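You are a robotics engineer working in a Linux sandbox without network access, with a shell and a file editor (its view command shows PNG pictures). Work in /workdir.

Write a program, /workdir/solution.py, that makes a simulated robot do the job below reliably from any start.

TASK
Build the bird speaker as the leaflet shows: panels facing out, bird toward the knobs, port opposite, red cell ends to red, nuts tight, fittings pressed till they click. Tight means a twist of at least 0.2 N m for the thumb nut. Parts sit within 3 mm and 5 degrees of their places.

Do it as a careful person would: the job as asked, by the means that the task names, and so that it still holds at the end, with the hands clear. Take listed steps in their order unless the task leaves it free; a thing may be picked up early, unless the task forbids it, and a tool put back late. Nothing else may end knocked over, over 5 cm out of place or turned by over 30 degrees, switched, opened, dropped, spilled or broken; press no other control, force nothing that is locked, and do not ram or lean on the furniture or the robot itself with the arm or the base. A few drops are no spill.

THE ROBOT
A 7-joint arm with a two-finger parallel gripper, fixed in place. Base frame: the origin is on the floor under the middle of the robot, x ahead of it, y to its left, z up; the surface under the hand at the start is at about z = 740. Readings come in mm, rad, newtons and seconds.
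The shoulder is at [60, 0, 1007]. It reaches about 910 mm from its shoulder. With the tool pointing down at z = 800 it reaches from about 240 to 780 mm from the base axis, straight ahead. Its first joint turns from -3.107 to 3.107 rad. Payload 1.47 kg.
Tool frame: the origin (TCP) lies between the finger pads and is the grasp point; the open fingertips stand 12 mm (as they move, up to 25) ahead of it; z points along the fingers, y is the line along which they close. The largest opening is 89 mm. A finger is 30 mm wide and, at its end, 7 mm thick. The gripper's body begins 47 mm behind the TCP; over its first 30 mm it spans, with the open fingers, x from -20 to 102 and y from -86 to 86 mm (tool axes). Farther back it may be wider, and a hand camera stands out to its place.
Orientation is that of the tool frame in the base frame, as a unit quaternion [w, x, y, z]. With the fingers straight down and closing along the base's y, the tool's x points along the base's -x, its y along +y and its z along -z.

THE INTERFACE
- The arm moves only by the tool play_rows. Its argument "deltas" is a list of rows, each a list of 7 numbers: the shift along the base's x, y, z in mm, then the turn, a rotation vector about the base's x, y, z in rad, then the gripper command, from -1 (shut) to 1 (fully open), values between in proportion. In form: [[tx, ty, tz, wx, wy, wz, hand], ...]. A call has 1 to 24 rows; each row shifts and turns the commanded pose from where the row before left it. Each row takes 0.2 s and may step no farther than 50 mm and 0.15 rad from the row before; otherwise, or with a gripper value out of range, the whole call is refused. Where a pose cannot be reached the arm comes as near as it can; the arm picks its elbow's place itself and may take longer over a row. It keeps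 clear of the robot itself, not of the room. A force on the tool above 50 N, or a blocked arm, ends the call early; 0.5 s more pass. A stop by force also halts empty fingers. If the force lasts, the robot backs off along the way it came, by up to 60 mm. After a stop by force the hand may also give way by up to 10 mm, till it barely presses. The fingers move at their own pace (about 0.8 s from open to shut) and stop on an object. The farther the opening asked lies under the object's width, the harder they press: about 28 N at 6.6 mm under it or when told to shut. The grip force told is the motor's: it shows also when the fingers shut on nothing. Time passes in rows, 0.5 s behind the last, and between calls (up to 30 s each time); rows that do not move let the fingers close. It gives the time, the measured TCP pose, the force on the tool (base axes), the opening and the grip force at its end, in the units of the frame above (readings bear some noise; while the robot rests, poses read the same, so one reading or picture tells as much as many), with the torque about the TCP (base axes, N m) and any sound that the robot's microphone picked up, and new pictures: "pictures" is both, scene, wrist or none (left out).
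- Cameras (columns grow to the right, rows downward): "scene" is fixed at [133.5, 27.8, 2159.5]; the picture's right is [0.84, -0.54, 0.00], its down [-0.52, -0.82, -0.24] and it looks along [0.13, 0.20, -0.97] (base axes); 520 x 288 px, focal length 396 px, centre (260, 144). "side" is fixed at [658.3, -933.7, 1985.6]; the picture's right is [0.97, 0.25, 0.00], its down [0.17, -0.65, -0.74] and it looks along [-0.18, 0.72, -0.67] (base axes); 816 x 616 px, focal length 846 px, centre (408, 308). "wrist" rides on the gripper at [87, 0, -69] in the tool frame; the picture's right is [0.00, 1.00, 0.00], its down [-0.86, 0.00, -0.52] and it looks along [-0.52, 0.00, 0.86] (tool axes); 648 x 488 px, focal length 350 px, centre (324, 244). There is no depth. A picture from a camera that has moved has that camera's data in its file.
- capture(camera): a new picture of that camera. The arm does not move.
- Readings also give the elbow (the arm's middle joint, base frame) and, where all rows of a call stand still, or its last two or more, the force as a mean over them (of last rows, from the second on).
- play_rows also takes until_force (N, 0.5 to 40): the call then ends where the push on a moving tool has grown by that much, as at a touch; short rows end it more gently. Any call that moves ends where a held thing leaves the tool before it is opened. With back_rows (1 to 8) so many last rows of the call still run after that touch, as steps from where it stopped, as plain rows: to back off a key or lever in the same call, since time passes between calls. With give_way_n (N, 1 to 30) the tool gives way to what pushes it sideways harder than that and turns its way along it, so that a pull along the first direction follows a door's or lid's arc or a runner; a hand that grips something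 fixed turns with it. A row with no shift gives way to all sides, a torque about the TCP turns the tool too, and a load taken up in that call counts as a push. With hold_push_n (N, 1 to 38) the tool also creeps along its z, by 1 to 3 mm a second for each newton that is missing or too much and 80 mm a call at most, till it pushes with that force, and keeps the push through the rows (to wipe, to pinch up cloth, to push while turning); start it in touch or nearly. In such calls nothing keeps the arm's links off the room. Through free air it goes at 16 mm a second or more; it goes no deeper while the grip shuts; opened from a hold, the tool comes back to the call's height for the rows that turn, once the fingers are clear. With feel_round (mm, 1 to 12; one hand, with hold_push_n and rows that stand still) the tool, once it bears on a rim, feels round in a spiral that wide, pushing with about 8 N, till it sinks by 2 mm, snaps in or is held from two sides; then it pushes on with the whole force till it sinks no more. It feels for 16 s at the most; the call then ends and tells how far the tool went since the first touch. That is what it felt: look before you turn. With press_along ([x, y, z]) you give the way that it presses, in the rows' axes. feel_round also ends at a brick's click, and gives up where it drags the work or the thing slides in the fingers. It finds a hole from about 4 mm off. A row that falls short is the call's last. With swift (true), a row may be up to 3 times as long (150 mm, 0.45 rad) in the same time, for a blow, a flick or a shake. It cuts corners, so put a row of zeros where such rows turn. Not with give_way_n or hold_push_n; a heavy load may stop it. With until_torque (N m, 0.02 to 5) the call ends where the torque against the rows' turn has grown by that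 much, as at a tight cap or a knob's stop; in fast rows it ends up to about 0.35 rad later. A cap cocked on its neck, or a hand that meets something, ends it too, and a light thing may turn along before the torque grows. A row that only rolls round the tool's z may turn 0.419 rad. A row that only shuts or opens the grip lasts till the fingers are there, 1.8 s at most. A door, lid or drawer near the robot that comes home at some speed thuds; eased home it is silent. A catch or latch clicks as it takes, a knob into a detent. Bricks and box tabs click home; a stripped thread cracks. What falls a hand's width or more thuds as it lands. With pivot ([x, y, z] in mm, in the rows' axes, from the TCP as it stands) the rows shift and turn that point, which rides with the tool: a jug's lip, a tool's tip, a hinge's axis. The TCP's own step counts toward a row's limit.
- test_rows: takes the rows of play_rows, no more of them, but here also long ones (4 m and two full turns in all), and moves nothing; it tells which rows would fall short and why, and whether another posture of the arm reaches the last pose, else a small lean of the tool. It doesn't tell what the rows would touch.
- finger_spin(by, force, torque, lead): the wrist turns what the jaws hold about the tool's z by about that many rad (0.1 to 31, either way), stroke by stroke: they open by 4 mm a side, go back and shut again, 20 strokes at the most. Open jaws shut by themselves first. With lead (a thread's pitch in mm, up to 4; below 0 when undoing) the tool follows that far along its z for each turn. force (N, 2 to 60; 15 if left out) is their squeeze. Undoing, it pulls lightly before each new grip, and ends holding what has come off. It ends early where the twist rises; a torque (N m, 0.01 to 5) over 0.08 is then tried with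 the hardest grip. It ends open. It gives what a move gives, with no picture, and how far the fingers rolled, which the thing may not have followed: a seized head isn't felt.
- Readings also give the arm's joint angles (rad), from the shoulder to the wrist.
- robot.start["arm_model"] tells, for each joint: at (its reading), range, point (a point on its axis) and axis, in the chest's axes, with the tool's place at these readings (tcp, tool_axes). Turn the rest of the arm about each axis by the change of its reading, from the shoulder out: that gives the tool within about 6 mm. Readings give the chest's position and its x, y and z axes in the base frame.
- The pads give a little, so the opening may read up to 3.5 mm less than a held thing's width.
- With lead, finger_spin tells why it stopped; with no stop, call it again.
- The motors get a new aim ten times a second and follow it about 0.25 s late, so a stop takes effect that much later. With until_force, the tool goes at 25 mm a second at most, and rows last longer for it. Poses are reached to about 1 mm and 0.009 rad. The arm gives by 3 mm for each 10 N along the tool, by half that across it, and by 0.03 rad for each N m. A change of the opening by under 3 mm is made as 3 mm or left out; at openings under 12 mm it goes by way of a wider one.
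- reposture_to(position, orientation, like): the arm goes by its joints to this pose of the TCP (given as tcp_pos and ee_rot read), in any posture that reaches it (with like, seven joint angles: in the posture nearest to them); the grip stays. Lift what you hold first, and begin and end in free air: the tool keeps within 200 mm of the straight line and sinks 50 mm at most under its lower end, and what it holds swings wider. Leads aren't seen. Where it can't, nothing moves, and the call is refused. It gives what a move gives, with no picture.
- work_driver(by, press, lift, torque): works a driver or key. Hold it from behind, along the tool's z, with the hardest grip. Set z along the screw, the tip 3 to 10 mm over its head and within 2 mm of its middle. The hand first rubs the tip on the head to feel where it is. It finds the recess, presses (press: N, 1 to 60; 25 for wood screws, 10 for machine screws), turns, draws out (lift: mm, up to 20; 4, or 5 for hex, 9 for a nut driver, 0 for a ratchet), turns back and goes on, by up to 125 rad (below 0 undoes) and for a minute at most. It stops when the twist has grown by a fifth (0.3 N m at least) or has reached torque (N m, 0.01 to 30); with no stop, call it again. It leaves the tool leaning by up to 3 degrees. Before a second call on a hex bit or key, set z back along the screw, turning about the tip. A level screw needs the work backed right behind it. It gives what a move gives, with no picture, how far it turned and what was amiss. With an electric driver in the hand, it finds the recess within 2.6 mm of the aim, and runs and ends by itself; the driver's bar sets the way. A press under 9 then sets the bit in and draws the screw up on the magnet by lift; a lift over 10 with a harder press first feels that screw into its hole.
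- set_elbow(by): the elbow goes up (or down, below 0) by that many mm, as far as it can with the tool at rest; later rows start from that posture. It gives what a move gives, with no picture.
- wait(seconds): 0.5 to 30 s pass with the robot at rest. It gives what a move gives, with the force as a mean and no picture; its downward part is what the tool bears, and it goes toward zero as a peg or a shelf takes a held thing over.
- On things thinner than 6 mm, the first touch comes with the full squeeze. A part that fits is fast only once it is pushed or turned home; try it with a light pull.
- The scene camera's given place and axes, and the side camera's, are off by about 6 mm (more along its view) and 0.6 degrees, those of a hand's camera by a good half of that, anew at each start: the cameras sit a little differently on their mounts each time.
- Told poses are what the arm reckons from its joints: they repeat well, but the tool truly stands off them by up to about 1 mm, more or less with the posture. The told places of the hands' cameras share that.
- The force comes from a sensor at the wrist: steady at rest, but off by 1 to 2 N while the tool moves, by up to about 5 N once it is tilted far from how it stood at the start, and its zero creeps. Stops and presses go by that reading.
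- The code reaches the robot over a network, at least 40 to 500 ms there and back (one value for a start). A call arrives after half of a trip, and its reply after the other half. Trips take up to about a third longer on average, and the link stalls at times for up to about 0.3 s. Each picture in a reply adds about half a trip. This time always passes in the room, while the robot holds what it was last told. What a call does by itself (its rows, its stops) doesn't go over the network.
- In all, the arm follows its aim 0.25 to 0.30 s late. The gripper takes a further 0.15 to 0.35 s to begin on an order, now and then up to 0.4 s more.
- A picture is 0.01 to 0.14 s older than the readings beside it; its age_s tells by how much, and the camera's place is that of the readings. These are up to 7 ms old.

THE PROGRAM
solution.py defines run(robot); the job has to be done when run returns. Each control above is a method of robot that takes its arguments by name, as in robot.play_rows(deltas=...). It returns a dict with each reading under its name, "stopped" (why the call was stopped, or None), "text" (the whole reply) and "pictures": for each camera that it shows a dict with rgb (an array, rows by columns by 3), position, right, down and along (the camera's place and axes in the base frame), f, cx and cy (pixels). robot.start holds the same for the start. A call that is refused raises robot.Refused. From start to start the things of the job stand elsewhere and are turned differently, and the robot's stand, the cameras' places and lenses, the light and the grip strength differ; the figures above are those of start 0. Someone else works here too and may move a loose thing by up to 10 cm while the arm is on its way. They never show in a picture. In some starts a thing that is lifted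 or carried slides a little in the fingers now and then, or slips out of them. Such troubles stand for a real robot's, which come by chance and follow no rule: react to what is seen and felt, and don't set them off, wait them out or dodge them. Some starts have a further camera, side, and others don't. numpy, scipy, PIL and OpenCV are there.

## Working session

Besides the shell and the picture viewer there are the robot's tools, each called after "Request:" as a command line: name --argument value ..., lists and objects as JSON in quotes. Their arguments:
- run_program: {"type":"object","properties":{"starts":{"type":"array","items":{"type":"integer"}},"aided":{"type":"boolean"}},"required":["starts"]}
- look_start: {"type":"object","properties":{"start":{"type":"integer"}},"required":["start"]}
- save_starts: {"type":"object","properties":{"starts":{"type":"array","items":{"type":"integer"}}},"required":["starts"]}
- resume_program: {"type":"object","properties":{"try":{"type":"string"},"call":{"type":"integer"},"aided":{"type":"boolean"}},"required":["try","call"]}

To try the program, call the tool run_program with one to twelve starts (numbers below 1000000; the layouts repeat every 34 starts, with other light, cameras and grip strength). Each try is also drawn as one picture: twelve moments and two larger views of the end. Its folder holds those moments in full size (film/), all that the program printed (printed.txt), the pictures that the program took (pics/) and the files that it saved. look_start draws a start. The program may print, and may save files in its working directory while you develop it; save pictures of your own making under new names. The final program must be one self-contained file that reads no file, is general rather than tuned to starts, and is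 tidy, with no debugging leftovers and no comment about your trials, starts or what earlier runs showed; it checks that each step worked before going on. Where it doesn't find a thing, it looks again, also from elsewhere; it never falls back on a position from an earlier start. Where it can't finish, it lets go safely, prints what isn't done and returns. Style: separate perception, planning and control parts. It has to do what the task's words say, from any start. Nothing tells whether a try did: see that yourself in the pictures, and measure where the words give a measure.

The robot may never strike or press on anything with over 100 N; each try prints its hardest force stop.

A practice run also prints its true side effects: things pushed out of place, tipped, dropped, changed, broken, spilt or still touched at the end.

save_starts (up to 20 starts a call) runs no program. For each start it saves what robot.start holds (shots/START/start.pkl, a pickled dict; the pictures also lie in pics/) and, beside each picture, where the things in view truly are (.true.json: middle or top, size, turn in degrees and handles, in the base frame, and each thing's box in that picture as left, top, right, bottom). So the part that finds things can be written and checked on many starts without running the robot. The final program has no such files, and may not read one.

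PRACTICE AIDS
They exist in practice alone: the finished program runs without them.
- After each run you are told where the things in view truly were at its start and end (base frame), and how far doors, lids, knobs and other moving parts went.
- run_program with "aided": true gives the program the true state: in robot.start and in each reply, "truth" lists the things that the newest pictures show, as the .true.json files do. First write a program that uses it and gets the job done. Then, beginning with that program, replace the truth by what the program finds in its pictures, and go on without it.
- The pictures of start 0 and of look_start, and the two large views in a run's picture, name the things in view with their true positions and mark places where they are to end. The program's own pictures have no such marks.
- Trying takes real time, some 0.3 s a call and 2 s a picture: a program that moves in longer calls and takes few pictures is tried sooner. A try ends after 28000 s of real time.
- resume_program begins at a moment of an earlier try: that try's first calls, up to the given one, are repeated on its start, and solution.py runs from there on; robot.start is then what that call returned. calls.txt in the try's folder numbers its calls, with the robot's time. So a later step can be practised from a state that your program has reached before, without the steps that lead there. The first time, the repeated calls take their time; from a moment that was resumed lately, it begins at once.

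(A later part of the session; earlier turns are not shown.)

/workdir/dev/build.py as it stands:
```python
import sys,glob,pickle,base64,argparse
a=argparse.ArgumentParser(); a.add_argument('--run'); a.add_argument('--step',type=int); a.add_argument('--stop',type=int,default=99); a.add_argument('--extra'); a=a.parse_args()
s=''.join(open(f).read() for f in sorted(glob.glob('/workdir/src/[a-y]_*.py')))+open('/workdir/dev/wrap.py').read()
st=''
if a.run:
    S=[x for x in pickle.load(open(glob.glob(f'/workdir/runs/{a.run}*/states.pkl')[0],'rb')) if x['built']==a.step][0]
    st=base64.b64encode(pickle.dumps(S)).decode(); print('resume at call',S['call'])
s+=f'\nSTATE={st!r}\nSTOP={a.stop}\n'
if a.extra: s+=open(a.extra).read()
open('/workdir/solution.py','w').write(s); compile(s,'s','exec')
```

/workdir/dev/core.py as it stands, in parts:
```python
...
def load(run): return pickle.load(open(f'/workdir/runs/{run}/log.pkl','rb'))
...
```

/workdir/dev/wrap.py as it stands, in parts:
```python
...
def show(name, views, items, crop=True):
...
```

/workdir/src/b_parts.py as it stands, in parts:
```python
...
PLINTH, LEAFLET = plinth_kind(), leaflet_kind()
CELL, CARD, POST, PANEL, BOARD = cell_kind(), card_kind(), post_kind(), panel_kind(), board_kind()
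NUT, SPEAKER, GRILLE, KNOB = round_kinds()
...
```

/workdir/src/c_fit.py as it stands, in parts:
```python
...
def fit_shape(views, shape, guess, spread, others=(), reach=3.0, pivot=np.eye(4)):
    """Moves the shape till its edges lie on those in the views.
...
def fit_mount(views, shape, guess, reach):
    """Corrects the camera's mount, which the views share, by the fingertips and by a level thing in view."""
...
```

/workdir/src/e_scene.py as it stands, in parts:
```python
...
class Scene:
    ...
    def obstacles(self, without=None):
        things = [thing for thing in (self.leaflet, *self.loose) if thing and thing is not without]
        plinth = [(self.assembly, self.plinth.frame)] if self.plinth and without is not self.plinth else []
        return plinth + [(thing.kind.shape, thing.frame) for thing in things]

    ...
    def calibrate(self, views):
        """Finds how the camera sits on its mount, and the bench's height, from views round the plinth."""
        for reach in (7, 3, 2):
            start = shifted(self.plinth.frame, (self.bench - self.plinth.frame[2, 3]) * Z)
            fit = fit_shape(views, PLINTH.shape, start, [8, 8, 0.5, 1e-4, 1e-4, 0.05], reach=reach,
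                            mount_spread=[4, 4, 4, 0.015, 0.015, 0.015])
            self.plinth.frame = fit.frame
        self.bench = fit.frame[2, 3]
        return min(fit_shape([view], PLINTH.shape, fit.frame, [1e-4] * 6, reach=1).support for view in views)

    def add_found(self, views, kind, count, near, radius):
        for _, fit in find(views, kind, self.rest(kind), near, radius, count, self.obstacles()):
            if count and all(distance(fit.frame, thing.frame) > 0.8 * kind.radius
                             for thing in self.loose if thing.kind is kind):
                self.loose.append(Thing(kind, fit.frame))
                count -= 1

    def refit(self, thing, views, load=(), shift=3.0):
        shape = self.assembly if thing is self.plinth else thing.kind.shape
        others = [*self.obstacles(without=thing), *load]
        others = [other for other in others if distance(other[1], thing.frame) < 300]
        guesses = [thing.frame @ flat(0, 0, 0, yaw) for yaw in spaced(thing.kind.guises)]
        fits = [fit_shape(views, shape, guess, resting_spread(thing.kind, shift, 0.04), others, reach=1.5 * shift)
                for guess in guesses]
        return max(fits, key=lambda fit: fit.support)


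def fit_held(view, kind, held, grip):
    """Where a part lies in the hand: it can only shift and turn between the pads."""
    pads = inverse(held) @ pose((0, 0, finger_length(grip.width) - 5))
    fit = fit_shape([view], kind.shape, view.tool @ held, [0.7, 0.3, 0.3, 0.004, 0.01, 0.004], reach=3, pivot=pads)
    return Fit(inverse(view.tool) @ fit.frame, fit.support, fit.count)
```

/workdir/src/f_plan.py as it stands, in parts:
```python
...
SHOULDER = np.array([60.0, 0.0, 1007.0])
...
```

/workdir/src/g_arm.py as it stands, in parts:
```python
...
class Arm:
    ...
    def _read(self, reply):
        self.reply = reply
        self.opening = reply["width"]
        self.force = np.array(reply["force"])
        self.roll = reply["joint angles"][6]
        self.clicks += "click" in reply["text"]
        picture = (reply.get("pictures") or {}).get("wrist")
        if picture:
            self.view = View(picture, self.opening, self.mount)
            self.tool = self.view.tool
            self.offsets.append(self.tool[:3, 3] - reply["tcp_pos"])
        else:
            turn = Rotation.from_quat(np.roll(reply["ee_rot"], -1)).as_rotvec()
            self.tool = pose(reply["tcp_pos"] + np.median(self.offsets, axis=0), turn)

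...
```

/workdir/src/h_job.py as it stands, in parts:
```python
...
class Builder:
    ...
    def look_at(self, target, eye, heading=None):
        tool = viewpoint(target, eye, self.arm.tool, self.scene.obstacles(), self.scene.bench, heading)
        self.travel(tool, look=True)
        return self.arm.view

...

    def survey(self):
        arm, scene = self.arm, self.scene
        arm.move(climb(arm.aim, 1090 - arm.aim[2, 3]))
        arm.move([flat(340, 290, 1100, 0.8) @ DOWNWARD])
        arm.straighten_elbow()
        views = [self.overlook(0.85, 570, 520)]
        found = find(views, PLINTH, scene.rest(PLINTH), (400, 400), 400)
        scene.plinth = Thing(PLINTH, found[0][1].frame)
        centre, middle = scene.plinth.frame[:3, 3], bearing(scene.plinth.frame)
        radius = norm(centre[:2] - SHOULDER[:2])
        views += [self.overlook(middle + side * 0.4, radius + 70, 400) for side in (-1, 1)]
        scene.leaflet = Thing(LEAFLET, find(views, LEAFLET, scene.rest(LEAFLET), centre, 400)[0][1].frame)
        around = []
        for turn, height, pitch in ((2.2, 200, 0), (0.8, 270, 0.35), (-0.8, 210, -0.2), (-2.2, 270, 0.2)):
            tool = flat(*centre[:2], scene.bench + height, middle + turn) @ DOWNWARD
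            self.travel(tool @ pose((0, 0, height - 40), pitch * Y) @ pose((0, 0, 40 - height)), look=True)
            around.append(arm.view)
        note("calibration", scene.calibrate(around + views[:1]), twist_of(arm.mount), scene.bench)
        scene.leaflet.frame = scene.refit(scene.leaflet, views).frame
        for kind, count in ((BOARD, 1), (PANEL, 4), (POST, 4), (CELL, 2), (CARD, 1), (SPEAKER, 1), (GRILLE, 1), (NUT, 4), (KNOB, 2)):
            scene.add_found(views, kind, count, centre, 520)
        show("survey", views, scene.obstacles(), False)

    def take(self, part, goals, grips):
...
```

View /workdir/start0/pics/000_side.png

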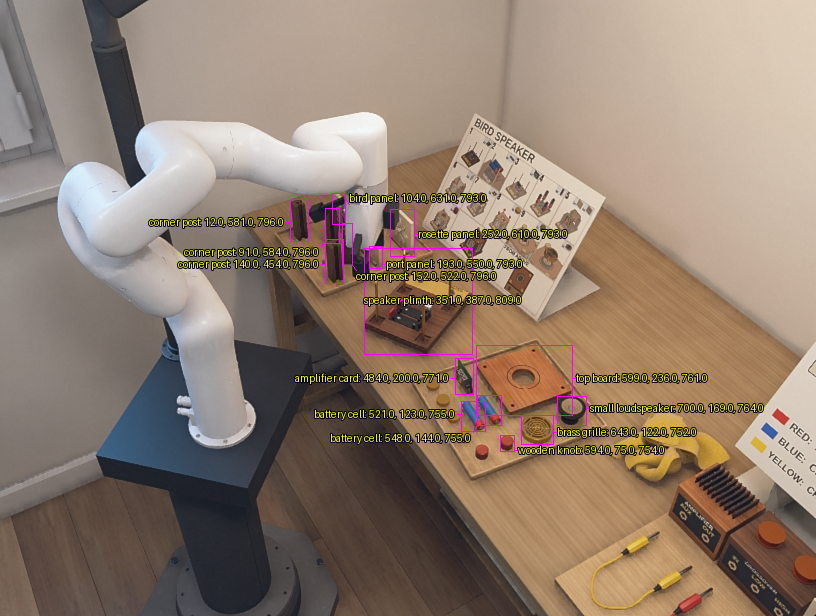

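```bash
cd /workdir && ls runs/007_start0 | head -80 | tr '\n' ' '; echo; cut -c1-230 runs/007_start0/log.txt; ls runs/007_start0/pics | wc -l; cut -c1-420 runs/007_start0/replies.txt | sed -n '28,34p'
```

```text
calls.txt film film.png log.txt o_0004_001_survey.jpg o_0005_002_survey.jpg o_0006_003_survey.jpg o_0011_004_spot.jpg o_0023_005_sight.jpg o_0024_006_sight.jpg o_0040_007_seated.jpg o_0042_008_spot.jpg o_0053_009_sight.jpg o_0054_010_sight.jpg o_0062_011_seated.jpg o_0064_012_spot.jpg o_0065_013_spot.jpg o_0066_014_spot.jpg o_0076_015_sight.jpg o_0077_016_sight.jpg o_0090_017_seated.jpg o_0092_018_spot.jpg o_0101_019_sight.jpg o_0102_020_sight.jpg o_0108_021_seated.jpg o_0109_022_spot.jpg o_0118_023_sight.jpg o_0119_024_sight.jpg o_0125_025_seated.jpg o_0126_026_spot.jpg o_0128_027_spot.jpg o_0130_028_spot.jpg o_0145_029_sight.jpg o_0146_030_sight.jpg o_0157_031_seated.jpg o_0158_032_spot.jpg o_0159_033_spot.jpg o_0160_034_spot.jpg o_0173_035_sight.jpg o_0174_036_sight.jpg o_0181_037_seated.jpg pics printed.txt replies.txt solution.py states.pkl widths.pkl 
10 calibration 0.64 [3.2 3.8 -4.6 | 1 -5 -4] 740.68
10 ===== 0 cell t 31.60
11 spot 0.75 [0.8 -1.7 -0.1 | 0 -19 -5] 3.43
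20 grip True 18.00 27.90 [0.5 0.6 0.4] [-0.1 -0.5 0.2 | 1 -4 -3]
21 lift True 18.00 [0.  0.1 0.1]
23 held 0.67 [-0.3 0.3 -0.2 | 0 5 0] plinth 0.80 [ 0.3   0.01 -0.19 -0.  ]
24 held 0.66 [-0.2 0.5 -0.2 | 0 5 0] plinth 0.74 [-0.58  0.17  0.22 -0.  ]
34 settled [-0.18 -0.63 -0.49]
35 down 6 False 5.81 [ 1.1  1.  -2.8] [-0.01, 0.0, 0.02] 0 
36 down 10 False 2.01 [ 0.  -0.6 -1. ] [-0.01, 0.02, 0.01] 0 
37 down 10 False 1.31 [-0.4 -0.6  0.6] [0.02, 0.2, -0.06] 0 
38 down 10 False 1.41 [-0.1 -0.5  1.2] [0.05, 0.3, 0.05] 0 
40 seated 0.74 [0.6 -0.1 1.7 | 0 1 -1]
40 ===== 1 cell t 91.20
42 spot 0.71 [2.3 -0.7 -0.0 | -0 -11 -0] 4.53
50 grip True 18.00 28.00 [0.  0.2 0.4] [0.4 -0.1 0.7 | 2 -3 -2]
51 lift True 18.00 [0.2 0.1 0.1]
53 held 0.67 [-0.5 0.3 -0.7 | 0 4 1] plinth 0.78 [ 0.16 -0.09 -0.12  0.  ]
54 held 0.64 [-0.5 0.5 -0.8 | 0 4 0] plinth 0.71 [-0.24  0.16  0.01 -0.  ]
56 settled [-0.12 -0.11  0.43]
57 down 6 False 5.52 [ 0.5  0.5 -3.2] [-0.03, 0.01, 0.02] 0 
58 down 10 False 2.92 [-0.3 -0.1 -4.4] [-0.02, -0.04, -0.01] 0 
59 down 10 False 1.72 [-1.1 -0.8 -0.1] [-0.05, 0.06, -0.01] 0 
60 down 10 False 1.72 [-1.2 -0.5  0.4] [-0.05, 0.01, 0.02] 0 
62 seated 0.77 [0.6 -0.7 2.4 | -0 0 -5]
62 ===== 2 amplifier card t 133.90
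64 spot 0.45 [2.2 -0.4 -0.0 | 8 -19 3117] 0.63
65 spot 0.51 [-0.2 0.0 0.0 | -1 -9 3110] 0.46
66 spot 0.52 [-0.2 0.2 0.0 | 6 -2 1] 0.64
73 grip True 1.60 23.80 [ 0.6 -0.2  0.2] [0.4 0.2 0.1 | 5 1 -4]
74 lift True 1.60 [ 0.4 -0.4  0. ]
76 held 0.49 [-0.0 0.1 -0.1 | 1 -1 1] plinth 0.74 [ 0.15 -0.02  0.07  0.  ]
77 held 0.52 [0.0 0.2 -0.1 | 2 -1 1] plinth 0.67 [-0.36  0.03 -0.02 -0.  ]
84 settled [-0.25  0.41  0.04]
85 down 6 False 7.84 [ 0.1 -0.1  0.8] [-0.02, 0.01, 0.01] 0 
86 down 10 False 7.64 [ 0.  -0.3  0.9] [-0.04, -0.01, 0.01] 0 
87 down 10 False 7.54 [ 0.2 -0.6  1. ] [0.03, 0.04, 0.02] 0 
88 down 10 False 7.74 [-0.3 -0.5  1.5] [0.0, 0.03, 0.02] 0 
90 seated 0.27 [-0.1 -0.2 0.3 | 8 -1 -5]
90 ===== 3 post t 181.50
92 spot 0.77 [-0.2 0.5 -0.1 | 6 -6 39] 0.16
99 grip True 25.90 27.70 [ 0.1 -0.7  0.5] [-0.4 0.1 0.4 | -4 1 3]
100 lift True 25.90 [-0.1  0.   0. ]
101 held 0.75 [0.2 0.3 -0.3 | 2 0 -0] plinth 0.61 [0.58 0.26 0.15 0.  ]
102 held 0.78 [0.2 0.5 -0.3 | 4 1 -0] plinth 0.61 [-0.04 -0.22  0.11  0.  ]
103 settled [ 0.19 -0.11 -0.68]
105 down 6 True -1.08 [ 1.2 -2.2  5.5] [-0.14, 0.0, -0.01] 0 
106 down 6 True -1.08 [ 1.7 -2.2  5.1] [0.04, 0.16, 0.02] 0 
108 seated 0.78 [-0.0 0.3 -1.4 | -6 -5 5]
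108 ===== 4 post t 216.20
109 spot 0.44 [2.1 -1.1 0.0 | -2 2 84] 1.33
116 grip True 9.20 27.60 [1.6 1.6 1.2] [0.1 -0.8 -0.7 | 10 -1 5]
117 lift True 8.80 [0.1 0.2 0. ]
118 held 0.19 [-0.2 -0.0 0.7 | -0 0 -0] plinth 0.62 [ 0.54 -0.44 -0.42 -0.  ]
119 held 0.20 [-0.1 0.0 0.7 | -0 0 0] plinth 0.62 [-0.09 -0.09 -0.32  0.  ]
121 settled [ 0.1  -0.22  0.04]
122 down 6 False 27.34 [ 0.1  0.2 -0.1] [-0.03, 0.0, 0.02] 0 
123 down 6 False 21.54 [ 0.3 -0.2  0.1] [0.05, 0.06, 0.0] 0 
125 seated 0.22 [0.1 0.2 0.8 | 13 5 2]
125 ===== 5 post t 249.80
126 spot 0.21 [-1.4 1.5 -0.0 | -3 -6 -1573] 0.36
128 spot 0.57 [-1.5 6.8 -0.0 | 2 -3 -3139] 0.37
130 spot 0.62 [-0.0 -1.4 -0.1 | -6 6 -1563] 0.09
142 grip True 25.90 28.20 [0.1 0.5 0.9] [0.1 -0.4 -0.6 | 7 4 -2]
143 lift True 25.90 [-0.1  0.1 -0.1]
145 held 0.69 [-0.3 0.3 0.6 | -4 -6 0] plinth 0.64 [ 1.05  0.12 -0.16  0.  ]
146 held 0.68 [-0.4 0.5 0.6 | -3 -6 0] plinth 0.63 [-0.08  0.03 -0.07 -0.  ]
152 settled [-0.39 -0.18  0.03]
154 down 6 False 4.43 [ 0.5 -3.2  2. ] [-0.3, -0.04, 0.02] 0 
155 down 6 False 4.43 [ 0.1 -4.1  2.1] [0.15, -0.08, 0.02] 0 
157 seated 0.69 [-0.1 -0.7 2.4 | 20 5 -1]
157 ===== 6 post t 311.00
158 spot 0.11 [-1.9 0.9 0.0 | 3 -1 -3137] 0.08
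159 spot 0.11 [-0.5 2.3 0.0 | 7 4 3137] 0.13
160 spot 0.10 [0.4 -0.1 -0.0 | 0 1 2] 0.08
171 grip True 0.00 20.60 [ 0.1 -0.1  0.2] [0.1 -0.1 0.3 | -0 1 -2]
172 lift True 0.00 [-0.1  0.   0.5]
173 held 0.04 [-0.0 0.0 -0.2 | -0 -1 0] plinth 0.49 [-0.2   0.32  0.22 -0.  ]
174 held 0.05 [-0.0 -0.0 -0.2 | 0 -1 -0] plinth 0.50 [-0.09 -0.02  0.17 -0.  ]
177 settled [0.3  0.15 0.24]
178 down 6 False 42.24 [ 0.  -0.1  1.4] [0.0, 0.05, 0.01] 0 
179 down 6 False 42.24 [-0.3  0.   1.2] [-0.02, 0.01, 0.0] 0 
181 seated 0.24 [-0.1 0.7 0.3 | 3 -3 5]
181 ===== 7 port panel t 355.80
88
28 play_rows {} 2 rows [-0.13  0.32 -0.43  0.    0.    0.  ] hand -1.00 -> t: 76.8 | tcp_pos: [336.5, 335.2, 813.8] | ee_rot: [0.003, 0.143, 0.99, -0.001] | force: [0.2, -0.1, 0.1] | moment: [0.01, 0.03, 0.01] | width: 18.0 | grip_force: 27.7 | joint angles: [1.279, 0.148, -0.394, 2.368, 0.086, 0.635, -2.033] | elbow: [106.0, 82.1, 1290.1] | joints allow a turn about the tool's z of: [5.585, -1.047] | chest position:
29 play_rows {} 2 rows [-0.07  0.26 -0.37  0.    0.    0.  ] hand -1.00 -> t: 77.8 | tcp_pos: [336.0, 336.7, 812.5] | ee_rot: [0.003, 0.143, 0.99, -0.001] | force: [0.3, 0.0, 0.1] | moment: [-0.01, 0.05, 0.01] | width: 18.0 | grip_force: 28.4 | joint angles: [1.279, 0.155, -0.391, 2.367, 0.089, 0.632, -2.033] | elbow: [105.9, 83.1, 1289.1] | joints allow a turn about the tool's z of: [5.585, -1.047] | chest position:
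30 play_rows {} 2 rows [ 0.23 -0.64  0.41  0.    0.    0.  ] hand -1.00 -> t: 78.8 | tcp_pos: [336.9, 335.9, 813.2] | ee_rot: [0.003, 0.143, 0.99, -0.001] | force: [0.3, -0.1, -0.1] | moment: [0.02, 0.05, 0.01] | width: 18.0 | grip_force: 28.2 | joint angles: [1.278, 0.152, -0.393, 2.365, 0.087, 0.634, -2.035] | elbow: [105.9, 83.1, 1289.1] | joints allow a turn about the tool's z of: [5.585, -1.047] | chest position
31 play_rows {} 2 rows [-0.31 -0.16 -0.01  0.    0.    0.  ] hand -1.00 -> t: 79.8 | tcp_pos: [336.4, 335.0, 813.2] | ee_rot: [0.003, 0.143, 0.99, -0.001] | force: [0.4, 0.1, -0.1] | moment: [-0.01, 0.06, 0.01] | width: 18.0 | grip_force: 27.7 | joint angles: [1.278, 0.15, -0.393, 2.368, 0.086, 0.634, -2.035] | elbow: [105.9, 81.8, 1289.1] | joints allow a turn about the tool's z of: [5.585, -1.047] | chest position:
32 play_rows {} 2 rows [-0.01  0.38 -0.01  0.    0.    0.  ] hand -1.00 -> t: 80.8 | tcp_pos: [336.4, 335.0, 813.1] | ee_rot: [0.003, 0.143, 0.99, -0.001] | force: [0.4, 0.1, -0.1] | moment: [-0.01, 0.07, 0.02] | width: 18.0 | grip_force: 28.0 | joint angles: [1.278, 0.15, -0.393, 2.368, 0.086, 0.634, -2.035] | elbow: [105.9, 81.8, 1289.1] | joints allow a turn about the tool's z of: [5.585, -1.047] | chest position:
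33 play_rows {} 2 rows [-0.01  0.38  0.05  0.    0.    0.  ] hand -1.00 -> t: 81.8 | tcp_pos: [335.9, 336.8, 813.0] | ee_rot: [0.003, 0.143, 0.99, -0.001] | force: [0.2, 0.2, -0.1] | moment: [-0.02, 0.04, 0.01] | width: 18.0 | grip_force: 27.6 | joint angles: [1.279, 0.154, -0.391, 2.365, 0.087, 0.634, -2.033] | elbow: [106.1, 82.9, 1288.9] | joints allow a turn about the tool's z of: [5.585, -1.047] | chest position
34 play_rows {} 2 rows [ 0.29 -0.7   0.11  0.    0.    0.  ] hand -1.00 -> t: 82.8 | tcp_pos: [336.2, 335.0, 812.7] | ee_rot: [0.003, 0.143, 0.99, -0.001] | force: [0.2, 0.2, -0.2] | moment: [-0.02, 0.04, 0.01] | width: 18.0 | grip_force: 28.3 | joint angles: [1.278, 0.15, -0.391, 2.37, 0.086, 0.632, -2.035] | elbow: [106.0, 82.0, 1289.0] | joints allow a turn about the tool's z of: [5.585, -1.047] | chest position: 
```

```bash
cd /workdir && python3 dev/ov.py 007 4 5 6 7 -s .48 -r; cat runs/007_start0/widths.pkl | python3 -c "import sys,pickle; print(list(pickle.load(sys.stdin.buffer)))"; cat shots/0/pics/*wrist.true.json | head -c 1200
```

```text
[4, 5, 6, 7, 8, 9, 10, 11, 23, 24, 40, 42, 53, 54, 62, 64, 65, 66, 76, 77, 90, 92, 101, 102, 108, 109, 118, 119, 125, 126, 128, 130, 145, 146, 157, 158, 159, 160, 173, 174, 181]
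{"time_s": 0.0, "things": [{"name": "speaker plinth", "centre": [351.0, 387.0, 809.0], "size": [154.0, 201.0, 139.0], "yaw": 163.0, "tilt": 0, "foot_top_z": [740.0, 879.0], "box": [353, 92, 627, 336]}, {"name": "corner post", "centre": [12.0, 581.0, 796.0], "size": [26.0, 26.0, 100.0], "yaw": -45.0, "tilt": 0, "foot_top_z": [746.0, 846.0]}, {"name": "corner post", "centre": [91.0, 584.0, 796.0], "size": [26.0, 26.0, 100.0], "yaw": -154.0, "tilt": 0, "foot_top_z": [746.0, 846.0]}, {"name": "corner post", "centre": [152.0, 522.0, 796.0], "size": [26.0, 26.0, 100.0], "yaw": 104.0, "tilt": 0, "foot_top_z": [746.0, 846.0]}, {"name": "corner post", "centre": [140.0, 454.0, 796.0], "size": [26.0, 26.0, 100.0], "yaw": -45.0, "tilt": 0, "foot_top_z": [746.0, 846.0]}, {"name": "bird panel", "centre": [104.0, 631.0, 793.0], "size": [97.0, 14.0, 94.0], "yaw": -45.0, "tilt": 5, "foot_top_z": [745.0, 841.0]}, {"name": "port panel", "centre": [193.0, 550.0, 793.0], "size": [97.0, 12.0, 94.0], "yaw": -45.0, "tilt": 0, "foot_top_z": [746.0, 840.0]}, {"name": "rosette panel", "centre": [167.0, 695.0, 793.0], "size": [97.0, 13.0, 94.0], "yaw": -45.0, "tilt": 0, "foot_top_z": [746.0, 840.0]}, {"name":
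```

View /workdir/v/m.png

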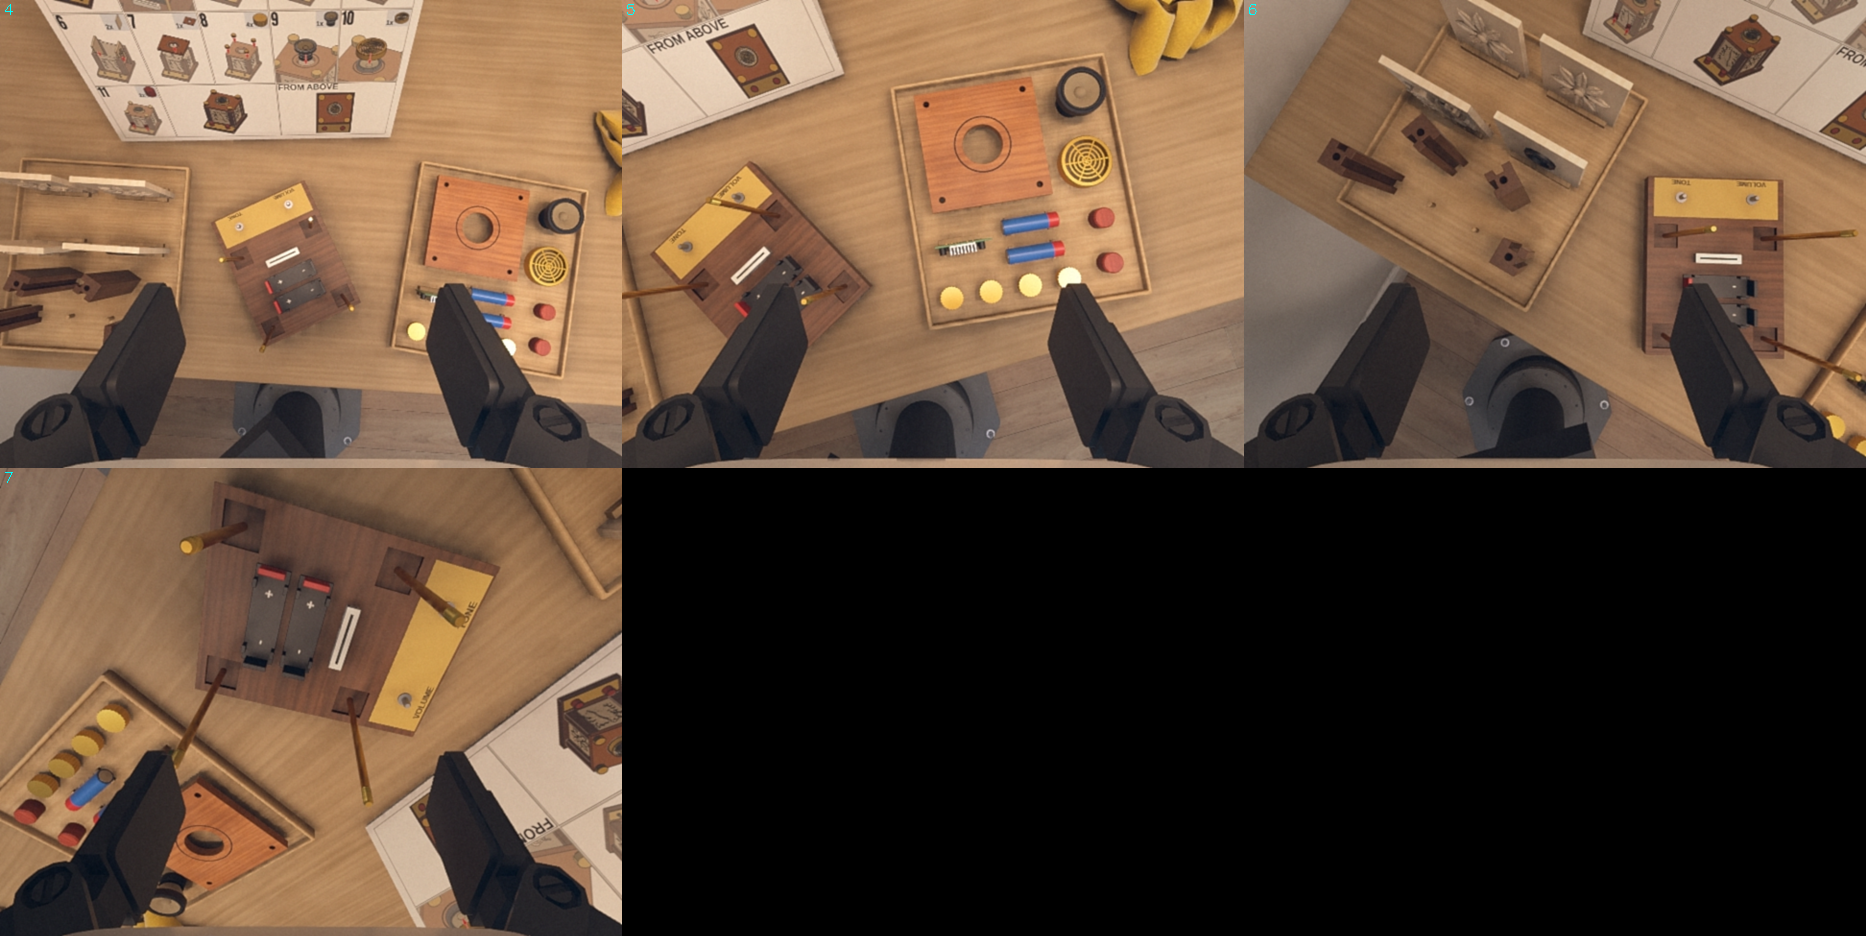

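```bash
cd /workdir && cat > dev/t1.py <<'E'
import json,glob,numpy as np
for s in range(20):
    T={}
    for f in glob.glob(f'shots/{s}/pics/*.true.json'):
        for t in json.load(open(f))['things']: T[(t['name'],tuple(t['centre']))]=t
    g=lambda n:[t for t in T.values() if t['name'].startswith(n)]
    def f(t):
        c=np.array(t['centre'][:2]); d=c-(60,0); return '%4d %4d r%3d b%5.2f y%4d'%(*c,np.hypot(*d),np.arctan2(d[1],d[0]),t['yaw'])
    print(s,' | '.join(f(g(n)[0]) if g(n) else '-' for n in ('speaker pl','top b','port','bird')), [ (t['name'][:4],t['tilt']) for t in T.values() if t['tilt']>0], len(T))
E
python3 dev/t1.py
```

```text
0  351  387 r484 b 0.93 y 163 |  599  236 r588 b 0.41 y -52 |  193  550 r565 b 1.33 y -45 |  104  631 r632 b 1.50 y -45 [('bird', 5), ('ampl', 2), ('batt', 3), ('batt', 3)] 16
1  237  409 r445 b 1.16 y -53 |  474  285 r502 b 0.60 y -46 |   84  591 r591 b 1.53 y -43 |   -7  670 r673 b 1.67 y -43 [('bird', 6), ('ampl', 2), ('batt', 3), ('batt', 3)] 16
2  447  499 r631 b 0.91 y -57 |  650  335 r678 b 0.52 y -48 |  241  682 r705 b 1.31 y -44 |  152  762 r767 b 1.45 y -44 [('bird', 5), ('ampl', 2), ('batt', 3), ('batt', 3)] 16
3  246  407 r447 b 1.14 y  95 |  493  276 r513 b 0.57 y -41 |   93  593 r593 b 1.52 y -42 |    1  670 r672 b 1.66 y -42 [('bird', 5), ('ampl', 2), ('batt', 3), ('batt', 3)] 16
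4  252  478 r515 b 1.19 y-100 |  491  342 r550 b 0.67 y -50 |  105  663 r664 b 1.50 y -45 |   16  745 r746 b 1.63 y -45 [('bird', 5), ('ampl', 2), ('batt', 3), ('batt', 3)] 16
5  349  526 r600 b 1.07 y -59 |  527  361 r590 b 0.66 y -50 |  162  666 r673 b 1.42 y -51 |   82  756 r756 b 1.54 y -51 [('bird', 5), ('ampl', 2), ('batt', 3), ('batt', 3)] 16
6  454  443 r592 b 0.84 y 155 |  680  309 r692 b 0.46 y -52 |  261  620 r651 b 1.26 y -49 |  179  708 r717 b 1.40 y -49 [('bird', 5), ('ampl', 2), ('batt', 3), ('batt', 3)] 16
7  457  489 r629 b 0.89 y  60 |  679  330 r701 b 0.49 y -38 |  291  662 r701 b 1.24 y -46 |  204  744 r757 b 1.38 y -46 [('bird', 5), ('ampl', 2), ('batt', 3), ('batt', 3)] 16
8  395  421 r538 b 0.90 y-158 |  628  265 r626 b 0.44 y -51 |  244  591 r618 b 1.27 y -43 |  153  669 r675 b 1.43 y -43 [('bird', 5), ('ampl', 2), ('batt', 3), ('batt', 3)] 16
9  294  437 r495 b 1.08 y-144 |  475  257 r488 b 0.55 y -42 |  105  593 r594 b 1.50 y -45 |   16  674 r675 b 1.64 y -45 [('bird', 6), ('ampl', 2), ('batt', 3), ('batt', 3)] 16
10  415  443 r567 b 0.90 y-116 |  660  296 r669 b 0.46 y -48 |  262  635 r666 b 1.26 y -48 |  178  720 r729 b 1.41 y -48 [('bird', 6), ('ampl', 2), ('batt', 3), ('batt', 3)] 16
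11  338  467 r543 b 1.03 y -37 |  528  296 r553 b 0.56 y -36 |  169  600 r609 b 1.39 y -43 |   78  679 r679 b 1.54 y -43 [('bird', 5), ('ampl', 2), ('batt', 3), ('batt', 3)] 16
12  325  337 r428 b 0.90 y 134 |  572  191 r546 b 0.36 y -52 |  189  540 r555 b 1.34 y -43 |   97  618 r619 b 1.51 y -43 [('bird', 6), ('ampl', 2), ('batt', 3), ('batt', 3)] 16
13  336  463 r539 b 1.03 y 132 |  535  302 r562 b 0.57 y -46 |  157  601 r608 b 1.41 y -48 |   74  687 r687 b 1.55 y -48 [('bird', 6), ('ampl', 2), ('batt', 3), ('batt', 3)] 16
14  301  482 r538 b 1.11 y 116 |  503  362 r572 b 0.69 y -41 |  154  653 r659 b 1.43 y -44 |   64  732 r732 b 1.57 y -44 [('bird', 6), ('ampl', 2), ('batt', 3), ('batt', 3)] 16
15  302  471 r529 b 1.10 y -61 |  551  335 r594 b 0.60 y -38 |  175  663 r672 b 1.40 y -45 |   87  745 r745 b 1.53 y -45 [('bird', 5), ('ampl', 2), ('batt', 3), ('batt', 3)] 16
16  428  468 r595 b 0.90 y-148 |  643  259 r637 b 0.42 y -51 |  231  593 r617 b 1.29 y -48 |  146  678 r683 b 1.44 y -48 [('bird', 5), ('ampl', 2), ('batt', 3), ('batt', 3)] 16
17  250  453 r491 b 1.17 y -62 |  496  337 r551 b 0.66 y -44 |  142  630 r635 b 1.44 y -42 |   50  707 r707 b 1.58 y -42 [('bird', 5), ('ampl', 2), ('batt', 3), ('batt', 3)] 16
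18  350  524 r598 b 1.07 y 128 |  564  346 r611 b 0.60 y -38 |  175  663 r672 b 1.40 y -45 |   87  745 r745 b 1.53 y -45 [('bird', 5), ('ampl', 2), ('batt', 3), ('batt', 3)] 16
19  417  368 r512 b 0.80 y 152 |  630  187 r599 b 0.32 y -44 |  227  504 r530 b 1.25 y -44 |  137  583 r588 b 1.44 y -44 [('bird', 5), ('ampl', 2), ('batt', 3), ('batt', 3)] 16
```

```bash
cd /workdir && python3 - <<'E'
import re
s=open('src/e_scene.py').read()
a=s.index('        for reach in (7, 3, 2):'); b=s.index('    def add_found')
s=s[:a]+'''        for reach in (7, 3, 2):
            self.plinth.frame = fit_mount(views, PLINTH.shape, self.plinth.frame, reach)
        self.bench = self.plinth.frame[2, 3]
        return min(fit_shape([view], PLINTH.shape, self.plinth.frame, [1e-4] * 6, reach=1).support for view in views)

'''+s[b:]
s=s.replace('fit.support, fit.count)','fit.support)')
open('src/e_scene.py','w').write(s)
s=open('src/h_job.py').read()
s=s.replace('''        show("survey", views, scene.obstacles(), False)
''','''        for kinds in ((BOARD, CELL, SPEAKER, GRILLE, NUT, KNOB), (PANEL, POST)):
            places = np.array([thing.frame[:3, 3] for thing in scene.loose if thing.kind in kinds])
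            middle = (places.min(axis=0) + places.max(axis=0)) / 2
            self.look_round(middle + (20 if PANEL not in kinds else 60) * Z, 300)
''')
s=s.replace('''    def survey(self):''','''    def look_round(self, target, height):
        toward = np.arctan2(*(SHOULDER - target)[1::-1])
        eyes = [target + (130 * np.cos(toward + turn), 130 * np.sin(toward + turn), height) for turn in (-1.9, 0, 1.9)]
        return [self.look_at(target, eye) for eye in eyes]

    def survey(self):''')
open('src/h_job.py','w').write(s)
E
sed -i 's/"click" in reply\["text"\]/"snap" in reply["text"] or "click" in reply["text"]/' src/g_arm.py
python3 dev/build.py --stop 0
```

```text
(no output)
```

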